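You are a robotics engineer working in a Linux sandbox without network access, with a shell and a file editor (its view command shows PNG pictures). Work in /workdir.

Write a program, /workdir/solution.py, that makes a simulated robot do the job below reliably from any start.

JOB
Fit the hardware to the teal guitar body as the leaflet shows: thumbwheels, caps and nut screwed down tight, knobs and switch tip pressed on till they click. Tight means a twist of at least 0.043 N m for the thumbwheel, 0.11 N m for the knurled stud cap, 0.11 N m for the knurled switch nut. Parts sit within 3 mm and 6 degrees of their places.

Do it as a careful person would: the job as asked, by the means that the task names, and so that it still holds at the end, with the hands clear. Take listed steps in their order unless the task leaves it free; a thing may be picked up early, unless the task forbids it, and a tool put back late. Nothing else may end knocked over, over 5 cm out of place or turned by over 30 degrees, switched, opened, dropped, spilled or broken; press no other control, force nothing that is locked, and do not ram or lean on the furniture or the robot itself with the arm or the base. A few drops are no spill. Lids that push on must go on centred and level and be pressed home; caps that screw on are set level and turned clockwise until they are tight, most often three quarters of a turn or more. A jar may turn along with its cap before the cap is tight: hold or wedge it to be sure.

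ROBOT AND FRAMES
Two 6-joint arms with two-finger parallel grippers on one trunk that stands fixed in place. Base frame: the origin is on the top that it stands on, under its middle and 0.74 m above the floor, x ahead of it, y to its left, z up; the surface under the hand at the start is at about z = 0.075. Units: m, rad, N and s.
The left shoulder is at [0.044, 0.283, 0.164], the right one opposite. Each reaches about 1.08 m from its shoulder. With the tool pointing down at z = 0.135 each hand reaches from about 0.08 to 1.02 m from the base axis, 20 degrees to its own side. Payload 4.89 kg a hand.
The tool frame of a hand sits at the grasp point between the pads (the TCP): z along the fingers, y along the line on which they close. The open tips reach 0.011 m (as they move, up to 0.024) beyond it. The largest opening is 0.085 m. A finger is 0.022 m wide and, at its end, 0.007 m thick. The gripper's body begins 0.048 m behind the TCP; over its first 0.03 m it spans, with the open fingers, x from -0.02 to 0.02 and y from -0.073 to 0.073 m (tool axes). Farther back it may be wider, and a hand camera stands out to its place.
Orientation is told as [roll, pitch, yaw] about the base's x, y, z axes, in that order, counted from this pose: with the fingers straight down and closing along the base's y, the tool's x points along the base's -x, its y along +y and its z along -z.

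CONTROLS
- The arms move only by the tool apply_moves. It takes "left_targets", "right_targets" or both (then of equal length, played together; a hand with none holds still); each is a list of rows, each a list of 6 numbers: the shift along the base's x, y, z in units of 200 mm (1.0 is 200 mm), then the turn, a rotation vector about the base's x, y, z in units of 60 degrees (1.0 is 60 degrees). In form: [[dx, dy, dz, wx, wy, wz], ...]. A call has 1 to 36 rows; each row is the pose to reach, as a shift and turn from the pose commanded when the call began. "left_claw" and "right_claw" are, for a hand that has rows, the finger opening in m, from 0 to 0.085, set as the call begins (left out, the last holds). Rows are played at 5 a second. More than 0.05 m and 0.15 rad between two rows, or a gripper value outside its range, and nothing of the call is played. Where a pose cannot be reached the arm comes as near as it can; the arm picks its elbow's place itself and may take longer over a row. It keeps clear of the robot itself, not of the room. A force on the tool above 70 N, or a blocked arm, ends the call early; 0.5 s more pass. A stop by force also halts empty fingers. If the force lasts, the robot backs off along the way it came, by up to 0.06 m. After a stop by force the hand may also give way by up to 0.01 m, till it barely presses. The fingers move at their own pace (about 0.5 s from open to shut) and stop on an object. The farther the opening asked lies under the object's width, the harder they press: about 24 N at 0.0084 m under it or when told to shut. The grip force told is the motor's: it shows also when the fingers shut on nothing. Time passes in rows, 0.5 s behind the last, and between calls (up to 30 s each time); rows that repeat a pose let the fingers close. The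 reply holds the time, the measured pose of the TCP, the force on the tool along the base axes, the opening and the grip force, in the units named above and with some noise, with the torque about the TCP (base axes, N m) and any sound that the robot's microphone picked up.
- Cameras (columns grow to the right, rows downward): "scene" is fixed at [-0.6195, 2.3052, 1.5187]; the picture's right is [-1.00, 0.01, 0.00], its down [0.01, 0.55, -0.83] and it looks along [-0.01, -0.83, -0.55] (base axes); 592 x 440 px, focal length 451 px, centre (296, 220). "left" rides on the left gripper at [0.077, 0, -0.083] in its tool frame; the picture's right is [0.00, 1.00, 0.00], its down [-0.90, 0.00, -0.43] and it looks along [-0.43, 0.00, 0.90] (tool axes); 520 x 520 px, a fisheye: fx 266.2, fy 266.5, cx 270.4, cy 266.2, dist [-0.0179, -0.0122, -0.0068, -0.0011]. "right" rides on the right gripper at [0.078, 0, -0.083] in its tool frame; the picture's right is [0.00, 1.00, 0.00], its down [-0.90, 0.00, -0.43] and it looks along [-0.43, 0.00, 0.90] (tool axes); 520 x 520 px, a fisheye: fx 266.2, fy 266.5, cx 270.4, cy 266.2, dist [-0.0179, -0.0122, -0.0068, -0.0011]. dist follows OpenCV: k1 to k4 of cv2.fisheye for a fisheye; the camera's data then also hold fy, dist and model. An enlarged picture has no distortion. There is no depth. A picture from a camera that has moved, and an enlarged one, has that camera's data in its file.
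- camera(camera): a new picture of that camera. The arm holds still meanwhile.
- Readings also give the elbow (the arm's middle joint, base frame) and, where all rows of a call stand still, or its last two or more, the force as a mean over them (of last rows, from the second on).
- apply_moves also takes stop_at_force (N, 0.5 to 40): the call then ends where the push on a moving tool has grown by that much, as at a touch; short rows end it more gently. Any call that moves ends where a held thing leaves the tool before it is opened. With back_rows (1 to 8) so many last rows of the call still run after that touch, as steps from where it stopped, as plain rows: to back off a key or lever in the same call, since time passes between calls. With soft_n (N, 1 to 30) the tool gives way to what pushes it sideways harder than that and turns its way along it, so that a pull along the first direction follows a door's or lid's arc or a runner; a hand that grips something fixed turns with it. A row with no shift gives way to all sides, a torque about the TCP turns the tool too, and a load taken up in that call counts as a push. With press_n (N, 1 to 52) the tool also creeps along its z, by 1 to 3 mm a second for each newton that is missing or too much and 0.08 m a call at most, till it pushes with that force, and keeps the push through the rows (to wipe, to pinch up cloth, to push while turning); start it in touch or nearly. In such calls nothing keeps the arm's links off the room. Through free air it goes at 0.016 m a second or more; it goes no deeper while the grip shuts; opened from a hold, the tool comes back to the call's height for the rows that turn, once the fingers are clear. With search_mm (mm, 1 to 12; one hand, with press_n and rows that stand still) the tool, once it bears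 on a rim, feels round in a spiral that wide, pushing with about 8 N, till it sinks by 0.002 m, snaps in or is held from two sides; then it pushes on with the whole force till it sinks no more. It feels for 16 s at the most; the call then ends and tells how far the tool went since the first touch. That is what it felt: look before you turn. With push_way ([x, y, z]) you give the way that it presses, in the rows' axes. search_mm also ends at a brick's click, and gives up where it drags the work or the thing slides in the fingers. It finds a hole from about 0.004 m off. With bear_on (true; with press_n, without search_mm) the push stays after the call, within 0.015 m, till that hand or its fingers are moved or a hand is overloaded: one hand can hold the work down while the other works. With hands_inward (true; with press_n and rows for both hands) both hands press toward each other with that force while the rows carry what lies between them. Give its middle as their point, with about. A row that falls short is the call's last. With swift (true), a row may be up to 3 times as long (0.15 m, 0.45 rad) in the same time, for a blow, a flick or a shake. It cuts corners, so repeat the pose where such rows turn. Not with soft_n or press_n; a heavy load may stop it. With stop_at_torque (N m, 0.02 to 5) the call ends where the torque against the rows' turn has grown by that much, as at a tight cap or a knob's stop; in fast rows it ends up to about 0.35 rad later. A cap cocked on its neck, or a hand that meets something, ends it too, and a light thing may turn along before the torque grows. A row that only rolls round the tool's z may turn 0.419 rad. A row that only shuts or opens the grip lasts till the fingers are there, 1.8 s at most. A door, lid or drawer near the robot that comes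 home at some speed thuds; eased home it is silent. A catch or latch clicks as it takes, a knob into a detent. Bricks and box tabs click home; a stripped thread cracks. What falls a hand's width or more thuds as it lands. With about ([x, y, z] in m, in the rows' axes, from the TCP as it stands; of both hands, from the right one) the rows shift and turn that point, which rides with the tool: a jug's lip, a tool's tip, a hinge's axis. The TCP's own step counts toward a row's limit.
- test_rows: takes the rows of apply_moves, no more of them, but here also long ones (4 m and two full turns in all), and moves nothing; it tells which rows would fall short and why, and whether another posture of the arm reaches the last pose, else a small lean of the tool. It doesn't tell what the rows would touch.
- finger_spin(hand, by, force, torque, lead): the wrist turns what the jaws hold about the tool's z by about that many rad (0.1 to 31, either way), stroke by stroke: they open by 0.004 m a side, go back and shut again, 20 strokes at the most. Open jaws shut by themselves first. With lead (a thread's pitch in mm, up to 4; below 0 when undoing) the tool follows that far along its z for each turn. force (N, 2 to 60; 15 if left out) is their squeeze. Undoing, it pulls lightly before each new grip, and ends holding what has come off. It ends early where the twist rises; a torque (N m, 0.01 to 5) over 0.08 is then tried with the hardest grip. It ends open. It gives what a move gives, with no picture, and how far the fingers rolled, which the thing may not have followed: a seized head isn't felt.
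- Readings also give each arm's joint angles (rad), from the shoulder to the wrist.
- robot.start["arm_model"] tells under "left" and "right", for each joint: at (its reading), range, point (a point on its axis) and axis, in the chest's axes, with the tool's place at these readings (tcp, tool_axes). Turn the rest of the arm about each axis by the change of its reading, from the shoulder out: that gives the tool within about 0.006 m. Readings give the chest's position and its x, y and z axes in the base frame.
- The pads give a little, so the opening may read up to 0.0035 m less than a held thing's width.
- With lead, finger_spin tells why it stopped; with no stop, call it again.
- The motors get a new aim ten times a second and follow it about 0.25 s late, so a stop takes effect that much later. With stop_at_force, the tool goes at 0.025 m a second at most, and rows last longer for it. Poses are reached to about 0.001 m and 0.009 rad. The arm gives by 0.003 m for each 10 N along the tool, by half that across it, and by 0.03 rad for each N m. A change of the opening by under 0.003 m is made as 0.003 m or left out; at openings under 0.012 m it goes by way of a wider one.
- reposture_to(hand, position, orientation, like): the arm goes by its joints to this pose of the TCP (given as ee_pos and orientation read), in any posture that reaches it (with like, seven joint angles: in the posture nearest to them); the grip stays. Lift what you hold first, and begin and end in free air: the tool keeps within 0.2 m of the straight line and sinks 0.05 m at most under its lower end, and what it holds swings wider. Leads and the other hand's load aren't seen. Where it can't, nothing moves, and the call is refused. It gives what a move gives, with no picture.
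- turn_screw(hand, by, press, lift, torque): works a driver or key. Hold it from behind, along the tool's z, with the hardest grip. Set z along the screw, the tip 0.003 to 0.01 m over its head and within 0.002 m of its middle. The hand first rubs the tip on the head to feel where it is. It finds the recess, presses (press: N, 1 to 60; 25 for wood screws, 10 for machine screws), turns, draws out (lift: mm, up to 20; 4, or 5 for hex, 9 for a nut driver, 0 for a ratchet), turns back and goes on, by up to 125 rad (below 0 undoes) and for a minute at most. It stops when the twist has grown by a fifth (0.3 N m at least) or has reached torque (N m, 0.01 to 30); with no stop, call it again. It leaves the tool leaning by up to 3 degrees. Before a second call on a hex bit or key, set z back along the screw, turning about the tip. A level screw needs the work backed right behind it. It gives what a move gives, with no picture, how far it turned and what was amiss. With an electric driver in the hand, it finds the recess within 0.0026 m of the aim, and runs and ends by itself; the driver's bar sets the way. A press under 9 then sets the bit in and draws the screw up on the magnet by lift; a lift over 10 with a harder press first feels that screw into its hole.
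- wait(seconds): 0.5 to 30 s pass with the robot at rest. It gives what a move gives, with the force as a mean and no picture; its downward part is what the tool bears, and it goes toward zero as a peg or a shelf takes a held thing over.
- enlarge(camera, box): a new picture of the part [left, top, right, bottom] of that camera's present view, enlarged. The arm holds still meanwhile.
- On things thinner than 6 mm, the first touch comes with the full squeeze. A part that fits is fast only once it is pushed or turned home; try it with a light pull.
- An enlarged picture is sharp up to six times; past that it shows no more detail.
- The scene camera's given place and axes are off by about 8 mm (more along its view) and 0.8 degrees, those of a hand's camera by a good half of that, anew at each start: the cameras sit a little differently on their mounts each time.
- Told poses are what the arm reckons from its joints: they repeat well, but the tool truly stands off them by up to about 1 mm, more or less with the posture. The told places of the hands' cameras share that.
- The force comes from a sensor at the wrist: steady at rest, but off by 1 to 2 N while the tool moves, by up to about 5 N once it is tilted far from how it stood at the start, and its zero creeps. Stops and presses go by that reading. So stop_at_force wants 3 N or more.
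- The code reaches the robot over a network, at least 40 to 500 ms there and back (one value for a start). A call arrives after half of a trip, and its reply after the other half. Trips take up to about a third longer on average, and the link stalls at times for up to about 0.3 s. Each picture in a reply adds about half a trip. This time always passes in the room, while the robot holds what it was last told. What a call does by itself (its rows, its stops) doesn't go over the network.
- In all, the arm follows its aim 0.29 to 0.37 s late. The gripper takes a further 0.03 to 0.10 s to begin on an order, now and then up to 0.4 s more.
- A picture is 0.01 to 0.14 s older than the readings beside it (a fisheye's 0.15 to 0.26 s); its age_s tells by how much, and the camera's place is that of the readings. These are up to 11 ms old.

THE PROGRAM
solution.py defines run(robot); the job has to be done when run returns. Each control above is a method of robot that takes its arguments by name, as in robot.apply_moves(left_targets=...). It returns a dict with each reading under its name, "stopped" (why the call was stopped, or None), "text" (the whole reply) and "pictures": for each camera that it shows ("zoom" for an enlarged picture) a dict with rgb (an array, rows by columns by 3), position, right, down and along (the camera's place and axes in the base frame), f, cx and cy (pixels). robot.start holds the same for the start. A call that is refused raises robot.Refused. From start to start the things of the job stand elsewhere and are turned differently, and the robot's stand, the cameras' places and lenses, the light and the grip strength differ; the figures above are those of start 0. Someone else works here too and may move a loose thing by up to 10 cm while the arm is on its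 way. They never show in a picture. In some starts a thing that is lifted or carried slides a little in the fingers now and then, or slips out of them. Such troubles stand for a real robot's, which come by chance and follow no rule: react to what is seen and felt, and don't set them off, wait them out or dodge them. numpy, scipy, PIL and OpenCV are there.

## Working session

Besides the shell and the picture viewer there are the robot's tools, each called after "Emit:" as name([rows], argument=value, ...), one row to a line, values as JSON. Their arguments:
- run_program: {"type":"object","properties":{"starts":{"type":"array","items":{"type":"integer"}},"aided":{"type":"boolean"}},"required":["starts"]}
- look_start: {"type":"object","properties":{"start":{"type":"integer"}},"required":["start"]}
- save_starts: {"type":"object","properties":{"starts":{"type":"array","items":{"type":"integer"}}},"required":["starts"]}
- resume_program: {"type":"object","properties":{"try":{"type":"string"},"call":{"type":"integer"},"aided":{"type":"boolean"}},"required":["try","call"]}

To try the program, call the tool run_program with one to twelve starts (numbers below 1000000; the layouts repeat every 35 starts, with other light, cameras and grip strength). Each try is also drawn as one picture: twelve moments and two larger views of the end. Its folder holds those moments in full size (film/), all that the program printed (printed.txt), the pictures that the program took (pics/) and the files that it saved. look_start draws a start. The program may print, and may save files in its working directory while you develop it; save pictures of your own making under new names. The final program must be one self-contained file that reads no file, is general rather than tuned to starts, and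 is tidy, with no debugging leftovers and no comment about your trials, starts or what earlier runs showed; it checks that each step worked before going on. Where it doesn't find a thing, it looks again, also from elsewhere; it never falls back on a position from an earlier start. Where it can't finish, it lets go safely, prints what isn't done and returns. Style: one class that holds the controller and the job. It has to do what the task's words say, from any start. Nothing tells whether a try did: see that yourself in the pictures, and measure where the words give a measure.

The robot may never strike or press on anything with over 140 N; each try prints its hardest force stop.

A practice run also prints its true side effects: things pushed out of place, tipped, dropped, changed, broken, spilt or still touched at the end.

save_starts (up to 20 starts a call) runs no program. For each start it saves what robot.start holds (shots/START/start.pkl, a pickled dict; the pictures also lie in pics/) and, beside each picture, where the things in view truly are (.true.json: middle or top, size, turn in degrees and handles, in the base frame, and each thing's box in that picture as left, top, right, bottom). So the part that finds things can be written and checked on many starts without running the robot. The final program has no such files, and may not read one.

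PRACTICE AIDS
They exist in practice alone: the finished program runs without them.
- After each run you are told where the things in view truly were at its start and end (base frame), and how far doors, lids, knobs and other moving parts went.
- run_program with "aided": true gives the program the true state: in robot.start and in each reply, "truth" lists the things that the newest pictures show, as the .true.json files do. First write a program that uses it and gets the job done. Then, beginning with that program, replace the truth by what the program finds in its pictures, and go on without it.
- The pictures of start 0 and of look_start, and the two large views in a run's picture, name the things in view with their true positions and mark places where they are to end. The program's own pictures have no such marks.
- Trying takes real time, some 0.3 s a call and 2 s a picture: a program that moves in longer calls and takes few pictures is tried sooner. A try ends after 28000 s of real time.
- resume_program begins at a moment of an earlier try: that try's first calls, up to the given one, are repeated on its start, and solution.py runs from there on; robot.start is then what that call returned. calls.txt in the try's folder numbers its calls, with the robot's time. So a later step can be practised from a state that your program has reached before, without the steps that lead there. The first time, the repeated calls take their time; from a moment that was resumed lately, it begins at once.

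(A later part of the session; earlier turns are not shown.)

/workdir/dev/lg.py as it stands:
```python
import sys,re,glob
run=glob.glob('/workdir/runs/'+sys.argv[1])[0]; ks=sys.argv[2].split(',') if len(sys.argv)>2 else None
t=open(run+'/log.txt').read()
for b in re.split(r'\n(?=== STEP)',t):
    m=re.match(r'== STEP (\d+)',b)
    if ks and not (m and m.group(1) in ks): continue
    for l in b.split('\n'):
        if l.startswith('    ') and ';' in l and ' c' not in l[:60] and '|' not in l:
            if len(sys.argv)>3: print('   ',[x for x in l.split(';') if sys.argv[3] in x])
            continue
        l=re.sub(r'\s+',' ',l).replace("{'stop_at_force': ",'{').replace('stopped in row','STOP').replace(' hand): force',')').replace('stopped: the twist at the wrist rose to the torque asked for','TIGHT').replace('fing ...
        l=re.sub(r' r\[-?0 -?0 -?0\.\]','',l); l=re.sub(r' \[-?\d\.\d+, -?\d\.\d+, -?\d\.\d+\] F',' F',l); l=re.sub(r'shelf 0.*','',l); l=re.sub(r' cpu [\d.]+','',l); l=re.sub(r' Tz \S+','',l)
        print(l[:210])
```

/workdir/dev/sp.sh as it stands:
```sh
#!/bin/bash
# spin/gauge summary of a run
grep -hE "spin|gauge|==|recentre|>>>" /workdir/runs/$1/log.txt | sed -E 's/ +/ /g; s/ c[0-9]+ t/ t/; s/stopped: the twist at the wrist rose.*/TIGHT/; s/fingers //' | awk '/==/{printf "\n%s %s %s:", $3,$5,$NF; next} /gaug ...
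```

Emit:
run_program(starts=[7,15,5,8])

```text
start 7: the program ran to its end; ended at 1059 s after 415 calls; force stops 0; side effects: none; picture: runs/019_start7/film.png
truly, at the start (base frame, m): black pickup middle [0.383, 0.471, 0.013], turned -167.0 degrees; pickup ring middle [0.363, 0.328, 0.004], turned 3.0 degrees; silver pickup middle [0.563, 0.339, 0.013], turned -89.0 degrees; pickup ring middle [0.466, 0.334, 0.004], turned 2.0 degrees; saddle bridge middle [0.526, 0.453, 0.007], turned 53.0 degrees; tailpiece middle [0.169, 0.39, 0.008], turned -173.0 degrees; round switch plate middle [0.51, -0.235, 0.018], turned -90.0 degrees; thumbwheel middle [0.57, -0.235, 0.02], turned -90.0 degrees; knurled stud cap middle [0.196, -0.017, 0.006], turned 148.0 degrees; thumbwheel middle [0.57, -0.295, 0.02], turned -90.0 degrees; knurled stud cap middle [0.344, -0.21, 0.006], turned -74.0 degrees; knurled switch nut middle [0.51, -0.295, 0.02], turned -90.0 degrees; switch tip middle [0.431, -0.216, 0.005], turned -99.0 degrees; gold control knob middle [0.319, -0.331, 0.008], turned -128.0 degrees; gold control knob middle [0.383, -0.362, 0.008], turned -22.0 degrees; black control knob middle [0.243, -0.078, 0.008], turned -154.0 degrees
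truly, at the end (base frame, m): black pickup middle [0.383, 0.471, 0.013], turned -167.0 degrees; pickup ring middle [0.363, 0.328, 0.004], turned 3.0 degrees; silver pickup middle [0.563, 0.339, 0.013], turned -89.0 degrees; pickup ring middle [0.466, 0.334, 0.004], turned 2.0 degrees; saddle bridge middle [0.526, 0.453, 0.007], turned 53.0 degrees; tailpiece middle [0.169, 0.39, 0.008], turned -173.0 degrees; round switch plate middle [0.51, -0.235, 0.018], turned -90.0 degrees; thumbwheel middle [0.412, 0.115, 0.049], turned -41.0 degrees; knurled stud cap middle [0.196, -0.017, 0.006], turned 148.0 degrees; thumbwheel middle [0.486, 0.116, 0.049], turned -47.0 degrees; knurled stud cap middle [0.344, -0.21, 0.006], turned -74.0 degrees; knurled switch nut middle [0.51, -0.295, 0.02], turned -90.0 degrees; switch tip middle [0.431, -0.216, 0.005], turned -99.0 degrees; gold control knob middle [0.319, -0.331, 0.008], turned -128.0 degrees; gold control knob middle [0.383, -0.362, 0.008], turned -22.0 degrees; black control knob middle [0.243, -0.078, 0.008], turned -154.0 degrees
Trying again: the left arm did not get where it was sent.
Trying again: the tailpiece is not where it was seen.
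Trying again: the tailpiece is not where it was seen.
Trying again: the tailpiece is not where it was seen.
Trying again: the tailpiece is not where it was seen.
Trying again: the tailpiece is not where it was seen.
Trying again: the tailpiece is not where it was seen.
Trying again: the tailpiece is not where it was seen.
Trying again: the tailpiece is not where it was seen.
Trying again: the tailpiece is not where it was seen.
Trying again: the tailpiece is not where it was seen.
Trying again: the tailpiece is not where it was seen.
Stopping: the tailpiece could not be fitted.
Not done: tailpiece, saddle bridge, stud cap, stud cap, silver pickup, black pickup, pickup ring, pickup ring, switch plate, switch nut, switch tip, gold knob, gold knob, black knob, black knob.

start 15: the program ran to its end; ended at 1074 s after 451 calls; force stops 0; side effects: gb bridge is still touched; picture: runs/019_start15/film.png
truly, at the start (base frame, m): black pickup middle [0.475, 0.439, 0.013], turned 89.0 degrees; pickup ring middle [0.269, 0.387, 0.004], turned 91.0 degrees; silver pickup middle [0.474, 0.546, 0.013], turned 91.0 degrees; pickup ring middle [0.361, 0.49, 0.004], turned 28.0 degrees; saddle bridge middle [0.132, 0.27, 0.007], turned -79.0 degrees; tailpiece middle [0.184, 0.516, 0.008], turned 170.0 degrees; round switch plate middle [0.414, -0.184, 0.018], turned -104.0 degrees; thumbwheel middle [0.472, -0.199, 0.02], turned -104.0 degrees; thumbwheel middle [0.457, -0.257, 0.02], turned -104.0 degrees; knurled stud cap middle [0.236, -0.253, 0.006], turned -127.0 degrees; knurled switch nut middle [0.399, -0.243, 0.02], turned -104.0 degrees; switch tip middle [0.171, -0.05, 0.005], turned 97.0 degrees; gold control knob middle [0.307,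 -0.265, 0.008], turned -51.0 degrees; gold control knob middle [0.316, -0.17, 0.008], turned 12.0 degrees; black control knob middle [0.184, -0.227, 0.008], turned -31.0 degrees; guitar body leaflet middle [0.623, 0.151, 0.208], turned -90.0 degrees
truly, at the end (base frame, m): black pickup middle [0.475, 0.439, 0.013], turned 89.0 degrees; pickup ring middle [0.269, 0.387, 0.004], turned 91.0 degrees; silver pickup middle [0.474, 0.546, 0.013], turned 91.0 degrees; pickup ring middle [0.361, 0.49, 0.004], turned 28.0 degrees; saddle bridge middle [0.365, 0.565, 0.257], turned 90.0 degrees; tailpiece middle [0.35, 0.215, 0.052], turned -89.0 degrees; round switch plate middle [0.414, -0.184, 0.018], turned -104.0 degrees; thumbwheel middle [0.312, 0.165, 0.049], turned -61.0 degrees; knurled stud cap middle [0.092, -0.293, 0.006], turned -96.0 degrees; thumbwheel middle [0.386, 0.165, 0.049], turned -52.0 degrees; knurled stud cap middle [0.236, -0.253, 0.006], turned -127.0 degrees; knurled switch nut middle [0.399, -0.243, 0.02], turned -104.0 degrees; switch tip middle [0.171, -0.05, 0.005], turned 97.0 degrees; gold control knob middle [0.307, -0.265, 0.008], turned -51.0 degrees; gold control knob middle [0.316, -0.17, 0.008], turned 12.0 degrees; black control knob middle [0.184, -0.227, 0.008], turned -31.0 degrees
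Trying again: there is no room to put the saddle bridge down.
Trying again: there is no room to put the saddle bridge down.
Trying again: there is no room to put the saddle bridge down.
Trying again: there is no room to put the saddle bridge down.
Trying again: there is no room to put the saddle bridge down.
Trying again: there is no room to put the saddle bridge down.
Trying again: there is no room to put the saddle bridge down.
Trying again: there is no room to put the saddle bridge down.
Trying again: there is no room to put the saddle bridge down.
Trying again: there is no room to put the saddle bridge down.
Trying again: there is no room to put the saddle bridge down.
Trying again: there is no room to put the saddle bridge down.
Stopping: the saddle bridge could not be fitted.
While withdrawing: there is no room to put the saddle bridge down.
Not done: saddle bridge, stud cap, stud cap, silver pickup, black pickup, pickup ring, pickup ring, switch plate, switch nut, switch tip, gold knob, gold knob, black knob, black knob.

start 5: the program ran to its end; ended at 3451 s after 1403 calls; force stops 0; side effects: none; picture: runs/019_start5/film.png
truly, at the start (base frame, m): black pickup middle [0.313, 0.432, 0.013], turned -134.0 degrees; pickup ring middle [0.231, 0.284, 0.004], turned 101.0 degrees; silver pickup middle [0.475, 0.329, 0.013], turned 70.0 degrees; pickup ring middle [0.385, 0.329, 0.004], turned 6.0 degrees; saddle bridge middle [0.193, 0.191, 0.007], turned 17.0 degrees; tailpiece middle [0.081, 0.237, 0.008], turned 25.0 degrees; round switch plate middle [0.471, -0.279, 0.018], turned -88.0 degrees; thumbwheel middle [0.531, -0.277, 0.02], turned -88.0 degrees; knurled stud cap middle [0.528, -0.402, 0.006], turned 179.0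 degrees; thumbwheel middle [0.533, -0.337, 0.02], turned -88.0 degrees; knurled stud cap middle [0.294, -0.392, 0.006], turned 23.0 degrees; knurled switch nut middle [0.473, -0.339, 0.02], turned -88.0 degrees; switch tip middle [0.4, -0.352, 0.005], turned 57.0 degrees; gold control knob middle [0.33, -0.269, 0.008], turned -118.0 degrees; gold control knob middle [0.309, -0.327, 0.008], turned -106.0 degrees; black control knob middle [0.122, -0.18, 0.008], turned -115.0 degrees
truly, at the end (base frame, m): black pickup middle [0.396, -0.079, 0.043], turned 90.0 degrees; pickup ring middle [0.531, -0.058, 0.028], turned -89.0 degrees; silver pickup middle [0.396, 0.014, 0.043], turned -90.0 degrees; pickup ring middle [0.395, -0.08, 0.046], turned 90.0 degrees; saddle bridge middle [0.395, 0.063, 0.058], turned 90.0 degrees; tailpiece middle [0.395, 0.114, 0.052], turned 90.0 degrees; round switch plate middle [0.479, -0.142, 0.043], turned -168.0 degrees; thumbwheel middle [0.359, 0.064, 0.049], turned -41.0 degrees; knurled stud cap middle [0.437, 0.114, 0.061], turned -98.0 degrees; thumbwheel middle [0.433, 0.064, 0.049], turned -44.0 degrees; knurled stud cap middle [0.355, 0.114, 0.061], turned 166.0 degrees; knurled switch nut middle [0.478, -0.142, 0.047], turned -75.0 degrees; switch tip middle [0.478, -0.142, 0.063], turned -158.0 degrees; gold control knob middle [0.278, 0.076, 0.053], turned -66.0 degrees; gold control knob middle [0.306, 0.028, 0.053], turned -42.0 degrees; black control knob middle [0.3, 0.124, 0.053], turned -97.0 degrees
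Trying again: the silver pickup has to be taken anew.
Trying again: the black pickup has to be taken anew.
Trying again: the pickup ring slipped out of the fingers.
Trying again: the pickup ring slipped out of the fingers.
Trying again: the pickup ring has to be taken anew.
Trying again: the switch tip does not sit on its site.
Trying again: the switch tip does not sit on its site.
Trying again: the switch tip does not sit on its site.
Trying again: the switch tip does not sit on its site.
Trying again: the switch tip does not sit on its site.
Trying again: the switch tip does not sit on its site.
Trying again: the switch tip does not click home.
Trying again: the switch tip does not sit on its site.
Trying again: the switch tip does not sit on its site.
All parts are fitted.

start 8: the program ran to its end; ended at 891 s after 2474 calls; force stops 0; side effects: none; picture: runs/019_start8/film.png
truly, at the start (base frame, m): black pickup middle [0.403, 0.283, 0.013], turned -88.0 degrees; pickup ring middle [0.451, 0.444, 0.004], turned 41.0 degrees; silver pickup middle [0.504, 0.337, 0.013], turned -138.0 degrees; pickup ring middle [0.332, 0.419, 0.004], turned -5.0 degrees; saddle bridge middle [0.293, 0.295, 0.007], turned -61.0 degrees; round switch plate middle [0.476, -0.303, 0.018], turned -95.0 degrees; thumbwheel middle [0.536, -0.308, 0.02], turned -95.0 degrees; knurled stud cap middle [0.255, -0.415, 0.006], turned 177.0 degrees; thumbwheel middle [0.531, -0.368, 0.02], turned -95.0 degrees; knurled stud cap middle [0.445, -0.425, 0.006], turned 95.0 degrees; knurled switch nut middle [0.471, -0.362, 0.02], turned -95.0 degrees; switch tip middle [0.37, -0.323, 0.005], turned -157.0 degrees; gold control knob middle [0.246, -0.307,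 0.008], turned -39.0 degrees; gold control knob middle [0.187, -0.131, 0.008], turned 66.0 degrees; black control knob middle [0.321, -0.249, 0.008], turned -35.0 degrees; black control knob middle [0.277, -0.358, 0.008], turned 2.0 degrees
truly, at the end (base frame, m): black pickup middle [0.403, 0.283, 0.013], turned -88.0 degrees; pickup ring middle [0.451, 0.444, 0.004], turned 41.0 degrees; silver pickup middle [0.504, 0.337, 0.013], turned -138.0 degrees; pickup ring middle [0.332, 0.419, 0.004], turned -5.0 degrees; saddle bridge middle [0.293, 0.295, 0.007], turned -61.0 degrees; round switch plate middle [0.476, -0.303, 0.018], turned -95.0 degrees; thumbwheel middle [0.536, -0.308, 0.02], turned -95.0 degrees; knurled stud cap middle [0.255, -0.415, 0.006], turned 177.0 degrees; thumbwheel middle [0.531, -0.368, 0.02], turned -95.0 degrees; knurled stud cap middle [0.445, -0.425, 0.006], turned 95.0 degrees; knurled switch nut middle [0.471, -0.362, 0.02], turned -95.0 degrees; switch tip middle [0.37, -0.323, 0.005], turned -157.0 degrees; gold control knob middle [0.246, -0.307, 0.008], turned -39.0 degrees; gold control knob middle [0.187, -0.131, 0.008], turned 66.0 degrees; black control knob middle [0.321, -0.249, 0.008], turned -35.0 degrees; black control knob middle [0.277, -0.358, 0.008], turned 2.0 degrees
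```

```bash
cd /workdir; dev/sp.sh 019_start5; python3 dev/lg.py 019_start5 8,9 ring | cut -c1-200
```

```text
0 call t75: G7.9 [2.9 r18.2 s7] (-0.1,0. q0.91) G6.1 [2.0 r12.8 s6] (-0.3,-0.1 q0.98) G4.5 [0.7 r4.4 s3] (-0.2,0.2 q1.00) G3.9 [0.7 r2.2 s4 T] (-0.2,-0.6 q0.98) G3.6 [0.7 r0.0 s2 T] (-0.1,0. q0.98) G3.8
1 call t414: G8.0 [2.9 r18.2 s7] (-0.1,0.2 q0.98) G5.9 [1.8 r11.2 s5] (0.3,-0.3 q0.98) G4.7 [0.7 r4.4 s2] (-0.2,0.4 q0.98) G4.0 [0.7 r3.6 s4 T] (-0.,-0.6 q0.98) G3.6 [0.7 r0.0 s2 T] (-0.2,-0. q0.96) G3.8
2 call t731: G1.0
3 bridge t790: G7.9
4 cap t838: G16.2 [2.7 r17.2 s7] (0.7,-0.8 q1.00) G13.3 [0.7 r4.4 s3] (-0.9,1.3 q1.00) G12.7 [0.7 r3.6 s4 T] (-0.6,-0.6 q0.97) G12.1 [0.7 r0.0 s2 T] (-0.3,0.1 q0.94) G12.0
5 cap t1086: G16.1 [2.7 r16.7 s7] (0.6,-0.1 q0.97) G13.6 [0.7 r4.4 s3] (-0.9,-0.5 q1.00) G12.7 [0.7 r3.5 s4 T] (-0.1,0.7 q1.00) G12.1 [0.7 r0.0 s2 T] (0.2,0.3 q1.00) G11.9
6 pickup t1325: <the silver pickup has to be taken anew.> G-12.7
7 pickup t1445: <the black pickup has to be taken anew.> G-12.7
8 ring t1548: <the pickup ring slipped out of the fingers.> G-0.2
9 ring t1638: <the pickup ring slipped out of the fingers.> <the pickup ring has to be taken anew.> G-0.2
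10 plate t1956: G-0.3
11 nut t2017: G8.0 [2.9 r18.2 s7] (-0.,0. q0.97) G4.9 [2.6 r16.2 s7] (-1.5,-0.7 q0.93) G2.2 [0.7 r3.1 s4 T] (-0.3,-0.4 q0.96) G1.5 [0.7 r0.0 s2 T] (-0.,-0. q0.91) G1.5
12 tip t2311: G18.9 G6.1 G6.0 G7.3 <the switch tip does not sit on its site.> G7.5 <the switch tip does not sit on its site.> G18.9 G6.1 G6.1 G7.8 <the switch tip does not sit on its site.> G7.4 <the switch tip does not sit on its site.> G18.8 G6.3 G6.1 G7.8 <the switch tip does not sit on its site.> G8.0 <the switch tip does not sit on its site.> G17.6 G17.4 G17.3 G17.4 <the switch tip does not click home.> G17.4 G16.9 G14.3 G6.3 <the switch tip does not sit on its site.> G6.8 <the switch tip does not sit on its site.> G18.5 G12.1c G12.3c
13 knob t3173: G3.5 G2.3c G2.3c
14 knob t3239: G3.5 G2.4c G2.2c
15 knob t3305: G3.4 G2.3c G2.4c
16 knob t3371: G3.4 G2.4c G2.3c <fitted.>
== STEP 8 pickup ring call 503 t1548
 go left [232.2 282.4 25.8] y0.17 t0.30 gap 58 room 30.0 tests 2 
 sight v81 pickup ring upright True [231.5 283.3 0.] r[0 0 100.6] d [-0.5 0.9] q ['1.00']
 {5} goal [231.7 283.3 25.8] c513 t1566 [230.9 282.4 25.5] F [1.1, 0.5, -0.4] gap 58.4 g0 | head pan, tilt: [-0.009, 1.148]
 shut goal [231.7 283.3 25.8] c514 t1567 [230.9 282.3 25.6] F [1.2, 0.6, -0.1] gap 46.0 g44 | head pan, tilt: [-0.009, 1.148]
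 held v82 [-7.8 -0.2 24.4] d [-0.7 0.4 -0.] q0.99
 {14} goal [231.7 283.3 41.8] c516 t1570 [231.4 282.4 41.5] F [0.4, 0.9, -0.9] gap 46.0 g44 | head pan, tilt: [-0.009, 1.148]
 LOST c517 t1571 [248.4 285.7 88.4] F [0.7, 1.1, -0.9] gap 17.2 g4 | head pan, tilt: [-0.009, 1.148] STOP 5 (left hand): the held thing left the tool; the commanded pose is now the measured one
stock v84 
    ['    pickup ring [386 328   0] 0.85', ' pickup ring [209 325   0] 0.82']
>>> Trying again: the pickup ring slipped out of the fingers.
 go left [386. 328.1 23.5] y-1.50 t0.00 gap 58 room 30.0 tests 1 
 sight v85 pickup ring upright True [386.1 328.9 0.] r[0 0 5.7] d [0.1 0.8] q ['1.00']
 {5} goal [386.1 328.9 23.5] c533 t1600 [385.5 328.5 23.1] F [1.3, 0.3, -0.5] gap 58.4 g0 | head pan, tilt: [-0.009, 1.148]
 shut goal [386.1 328.9 23.5] c534 t1602 [385.5 328.5 23.3] F [1.2, 0.8, -0.2] gap 46.0 g45 | head pan, tilt: [-0.009, 1.148]
 held v86 [0.9 -0.1 23.2] d [-0.3 0.3 0.1] q1.00
 {14} goal [386.1 328.9 39.5] c536 t1604 [385.4 328.4 39.7] F [1.0, 1.1, -1.3] gap 46.0 g44 | head pan, tilt: [-0.009, 1.148]
 go left [396.4 14.7 65.6] y0.01 t-0.01 gap 53 room 4.2 tests 1 
 held v87 [1. -0.2 23.2] d [-0.1 0.1 0.] q0.99
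 site v88 [396.7 13.9 42.] r[0 0 -89.5] d [0.9 -0.8] coarse [0.9 -0.8] q0.87
 {4} goal [397.4 13.9 63.6] c544 t1620 [397.1 13. 65.2] F [1.3, 0.5, -0.1] gap 46.0 g45 | head pan, tilt: [-0.009, 1.148] STOP 22 (left)
 held v89 [1. -0.2 23.2] d [-0.1 0.1 0.] r[0.1 0 -0.] q0.91
 go left [396.7 13.9 71.5] y0.01 t0.00 gap 53 room 6.6 tests 1 
 {4} goal [396.7 13.9 67.5] c552 t1636 [396.7 12.7 71.9] F [0.9, -0.2, -0.2] gap 41.6 g0 | head pan, tilt: [-0.009, 1.148] STOP 26 (left)
 gauge pickup ring 4N foot -0.2
== STEP 9 pickup ring call 553 t1638
 go left [215.1 328.1 25.2] y0.45 t0.75 gap 58 room 30.0 tests 7 ["left hand would fall short: row 4, 5 (row 4: the arm would meet the robot's body; short by 0.006 m and 0.0 rad; no clear posture reac
 sight v90 pickup ring upright True [209.1 325.8 0.] r[0 0 117.6] d [0.1 0.7] q ['0.86']
 {5} goal [215.1 329. 25.2] c565 t1650 [214.6 328.2 25.4] F [-0.1, 1.8, 1.0] gap 57.6 g0 | head pan, tilt: [-0.009, 1.148]
 shut goal [215.1 329. 25.2] c566 t1651 [214.7 328.3 25.6] F [-0.3, 1.9, 1.4] gap 46.0 g45 | head pan, tilt: [-0.009, 1.148]
 held v91 [-12.6 -0.2 23.1] d [-0.3 0.4 0.1] r[0 0 -0.1] q0.79
 {14} goal [215.1 329. 41.2] c568 t1654 [214.8 328.4 40.8] F [0.1, 1.9, 0.0] gap 46.0 g44 | head pan, tilt: [-0.009, 1.148]
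 put_down
 go left [356.3 345.4 25.8] y0.20 t0.75 gap 53 room 30.0 tests 1 
 {3.5} goal [356.3 345.4 23.8] c574 t1666 [356.1 344.8 25.] F [0.4, 1.3, 1.3] gap 46.0 g45 | head pan, tilt: [-0.009, 1.148] STOP 16 (left)
 go left [350 343.9 23.5] y0.21 t0.00 gap 58 room 30.0 tests 1 
 sight v92 pickup ring upright True [349.5 343.3 0.] r[0 0 101.5] d [-0.5 -0.6] q ['0.85']
 {5} goal [349.5 343.3 23.5] c582 t1680 [349.1 342.5 24.] F [1.4, 0.4, -1.1] gap 57.6 g0 | head pan, tilt: [-0.009, 1.148]
 shut goal [349.5 343.3 23.5] c583 t1682 [349.1 342.5 24.2] F [1.1, 0.3, -0.8] gap 46.0 g45 | head pan, tilt: [-0.009, 1.148]
 held v93 [-0.4 -0.2 24.] d [-0.5 0.1 0.2] q0.83
 {14} goal [349.5 343.3 39.5] c585 t1684 [349.5 342.6 39.8] F [0.8, 0.5, -1.5] gap 46.0 g45 | head pan, tilt: [-0.009, 1.148]
 LOST c588 t1690 [488.2 -79.9 115.2] F [0.8, 0.5, -0.7] gap 0.0 g17 | head pan, tilt: [-0.009, 1.148] STOP 16 (left hand): the held thing left the tool; the commanded pose is now the measured one
body True [396.8 13.1 40.4] r[0 -0.1 -89.5] q0.69
stock v95 
    []
>>> Trying again: the pickup ring slipped out of the fingers.
body True [396.3 13.4 42.8] r[0 -0.1 -89.7] q0.59
stock v105 
    []
body True [395.6 14.3 41.9] r[0 0.4 -89.6] q0.70
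stock v115 
    ['    pickup ring [383  13  42] 0.52']
 go left [383.1 13.1 65.5] y0.03 t0.00 gap 58 room 2.6 tests 2 
 sight v116 pickup ring upright True [386.2 12.8 42.] r[0 0 90.5] d [3.1 -0.3] q ['0.62']
 go left [386.2 12.8 65.5] y0.01 t0.00 gap 58 room 3.2 tests 1 
 sight v117 pickup ring upright True [386.2 12.9 42.] r[0 0 90.5] d [0 0.1] q ['0.62']
 {5} goal [386.2 12.9 65.5] c700 t1878 [385.6 12.4 65.6] F [1.0, 0.3, -1.2] gap 58.0 g0 | head pan, tilt: [-0.009, 1.148]
 shut goal [386.2 12.9 65.5] c701 t1880 [385.5 12.5 65.8] F [1.3, 0.4, -1.1] gap 46.0 g45 | head pan, tilt: [-0.009, 1.148]
 held v118 [-3.4 -0.2 23.8] d [-0.2 -2.6 0.] r[0 0 0.2] q0.60
 {14} goal [386.2 12.9 81.5] c703 t1882 [385.6 12.1 81.4] F [1.6, 0.2, -1.8] gap 46.0 g45 | head pan, tilt: [-0.009, 1.148]
 go left [392.9 -79.6 66.1] y0.01 t0.00 gap 53 room 5.8 tests 1 
 held v119 [-0.5 -0.2 23.8] d [0 2.9 -0.] r[0.3 0 -0.1] q0.62
 put_down
 go left [436.7 343.9 24.1] y0.15 t0.00 gap 53 room 30.0 tests 1 
 {3.5} goal [436.7 343.9 22.1] c713 t1901 [436. 343.2 24.3] F [1.2, 0.3, 0.0] gap 46.0 g44 | head pan, tilt: [-0.009, 1.148] STOP 15 (left)
>>> Trying again: the pickup ring has to be taken anew.
 go left [440 344.3 23.5] y0.15 t0.00 gap 58 room 30.0 tests 1 
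 sight v120 pickup ring upright True [446.7 345.2 0.] r[0 0 98.5] d [6.7 0.9] q ['0.99']
 go left [446.7 345.2 23.5] y0.15 t0.00 gap 58 room 30.0 tests 1 
 sight v121 pickup ring upright True [446.9 344.7 0.] r[0 0 98.6] d [0.1 -0.5] q ['1.00']
 {5} goal [446.9 344.7 23.5] c725 t1919 [446.1 344. 23.3] F [1.3, -0.4, -1.5] gap 57.6 g0 | head pan, tilt: [-0.009, 1.148]
 shut goal [446.9 344.7 23.5] c726 t1920 [446.2 344. 23.4] F [1.1, 0.2, -1.3] gap 46.0 g44 | head pan, tilt: [-0.009, 1.148]
 held v122 [-0.8 -0.2 23.4] d [-0.4 0 -0.] r[0 0 -0.1] q0.99
 {14} goal [446.9 344.7 39.5] c728 t1923 [445.8 344.3 39.2] F [1.1, -0.2, -1.8] gap 46.0 g44 | head pan, tilt: [-0.009, 1.148]
 go left [395.5 -79.6 65.8] y0.01 t0.00 gap 53 room 5.5 tests 1 
 held v123 [-0.7 -0.1 23.4] d [0 0 0.] q0.98
 site v124 [397.5 -79.4 42.] r[0 0 -89.5] d [1.2 0.3] coarse [1.2 0.3] q1.00
 {4} goal [396.7 -79.3 63.8] c736 t1939 [396. -79.9 64.9] F [1.1, 0.3, 2.0] gap 46.0 g45 | head pan, tilt: [-0.009, 1.148]
 held v125 [-0.7 -0.2 23.4] d [0 0 0.] r[0.1 0 0.] q0.90
 go left [397.5 -79.4 71.5] y0.01 t0.00 gap 53 room 8.5 tests 1 
 {4} goal [397.5 -79.4 67.5] c744 t1954 [396.5 -80 71.9] F [1.2, -0.2, 0.6] gap 41.6 g0 | head pan, tilt: [-0.009, 1.148] STOP 28 (left)
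 gauge pickup ring 4N foot -0.2
```

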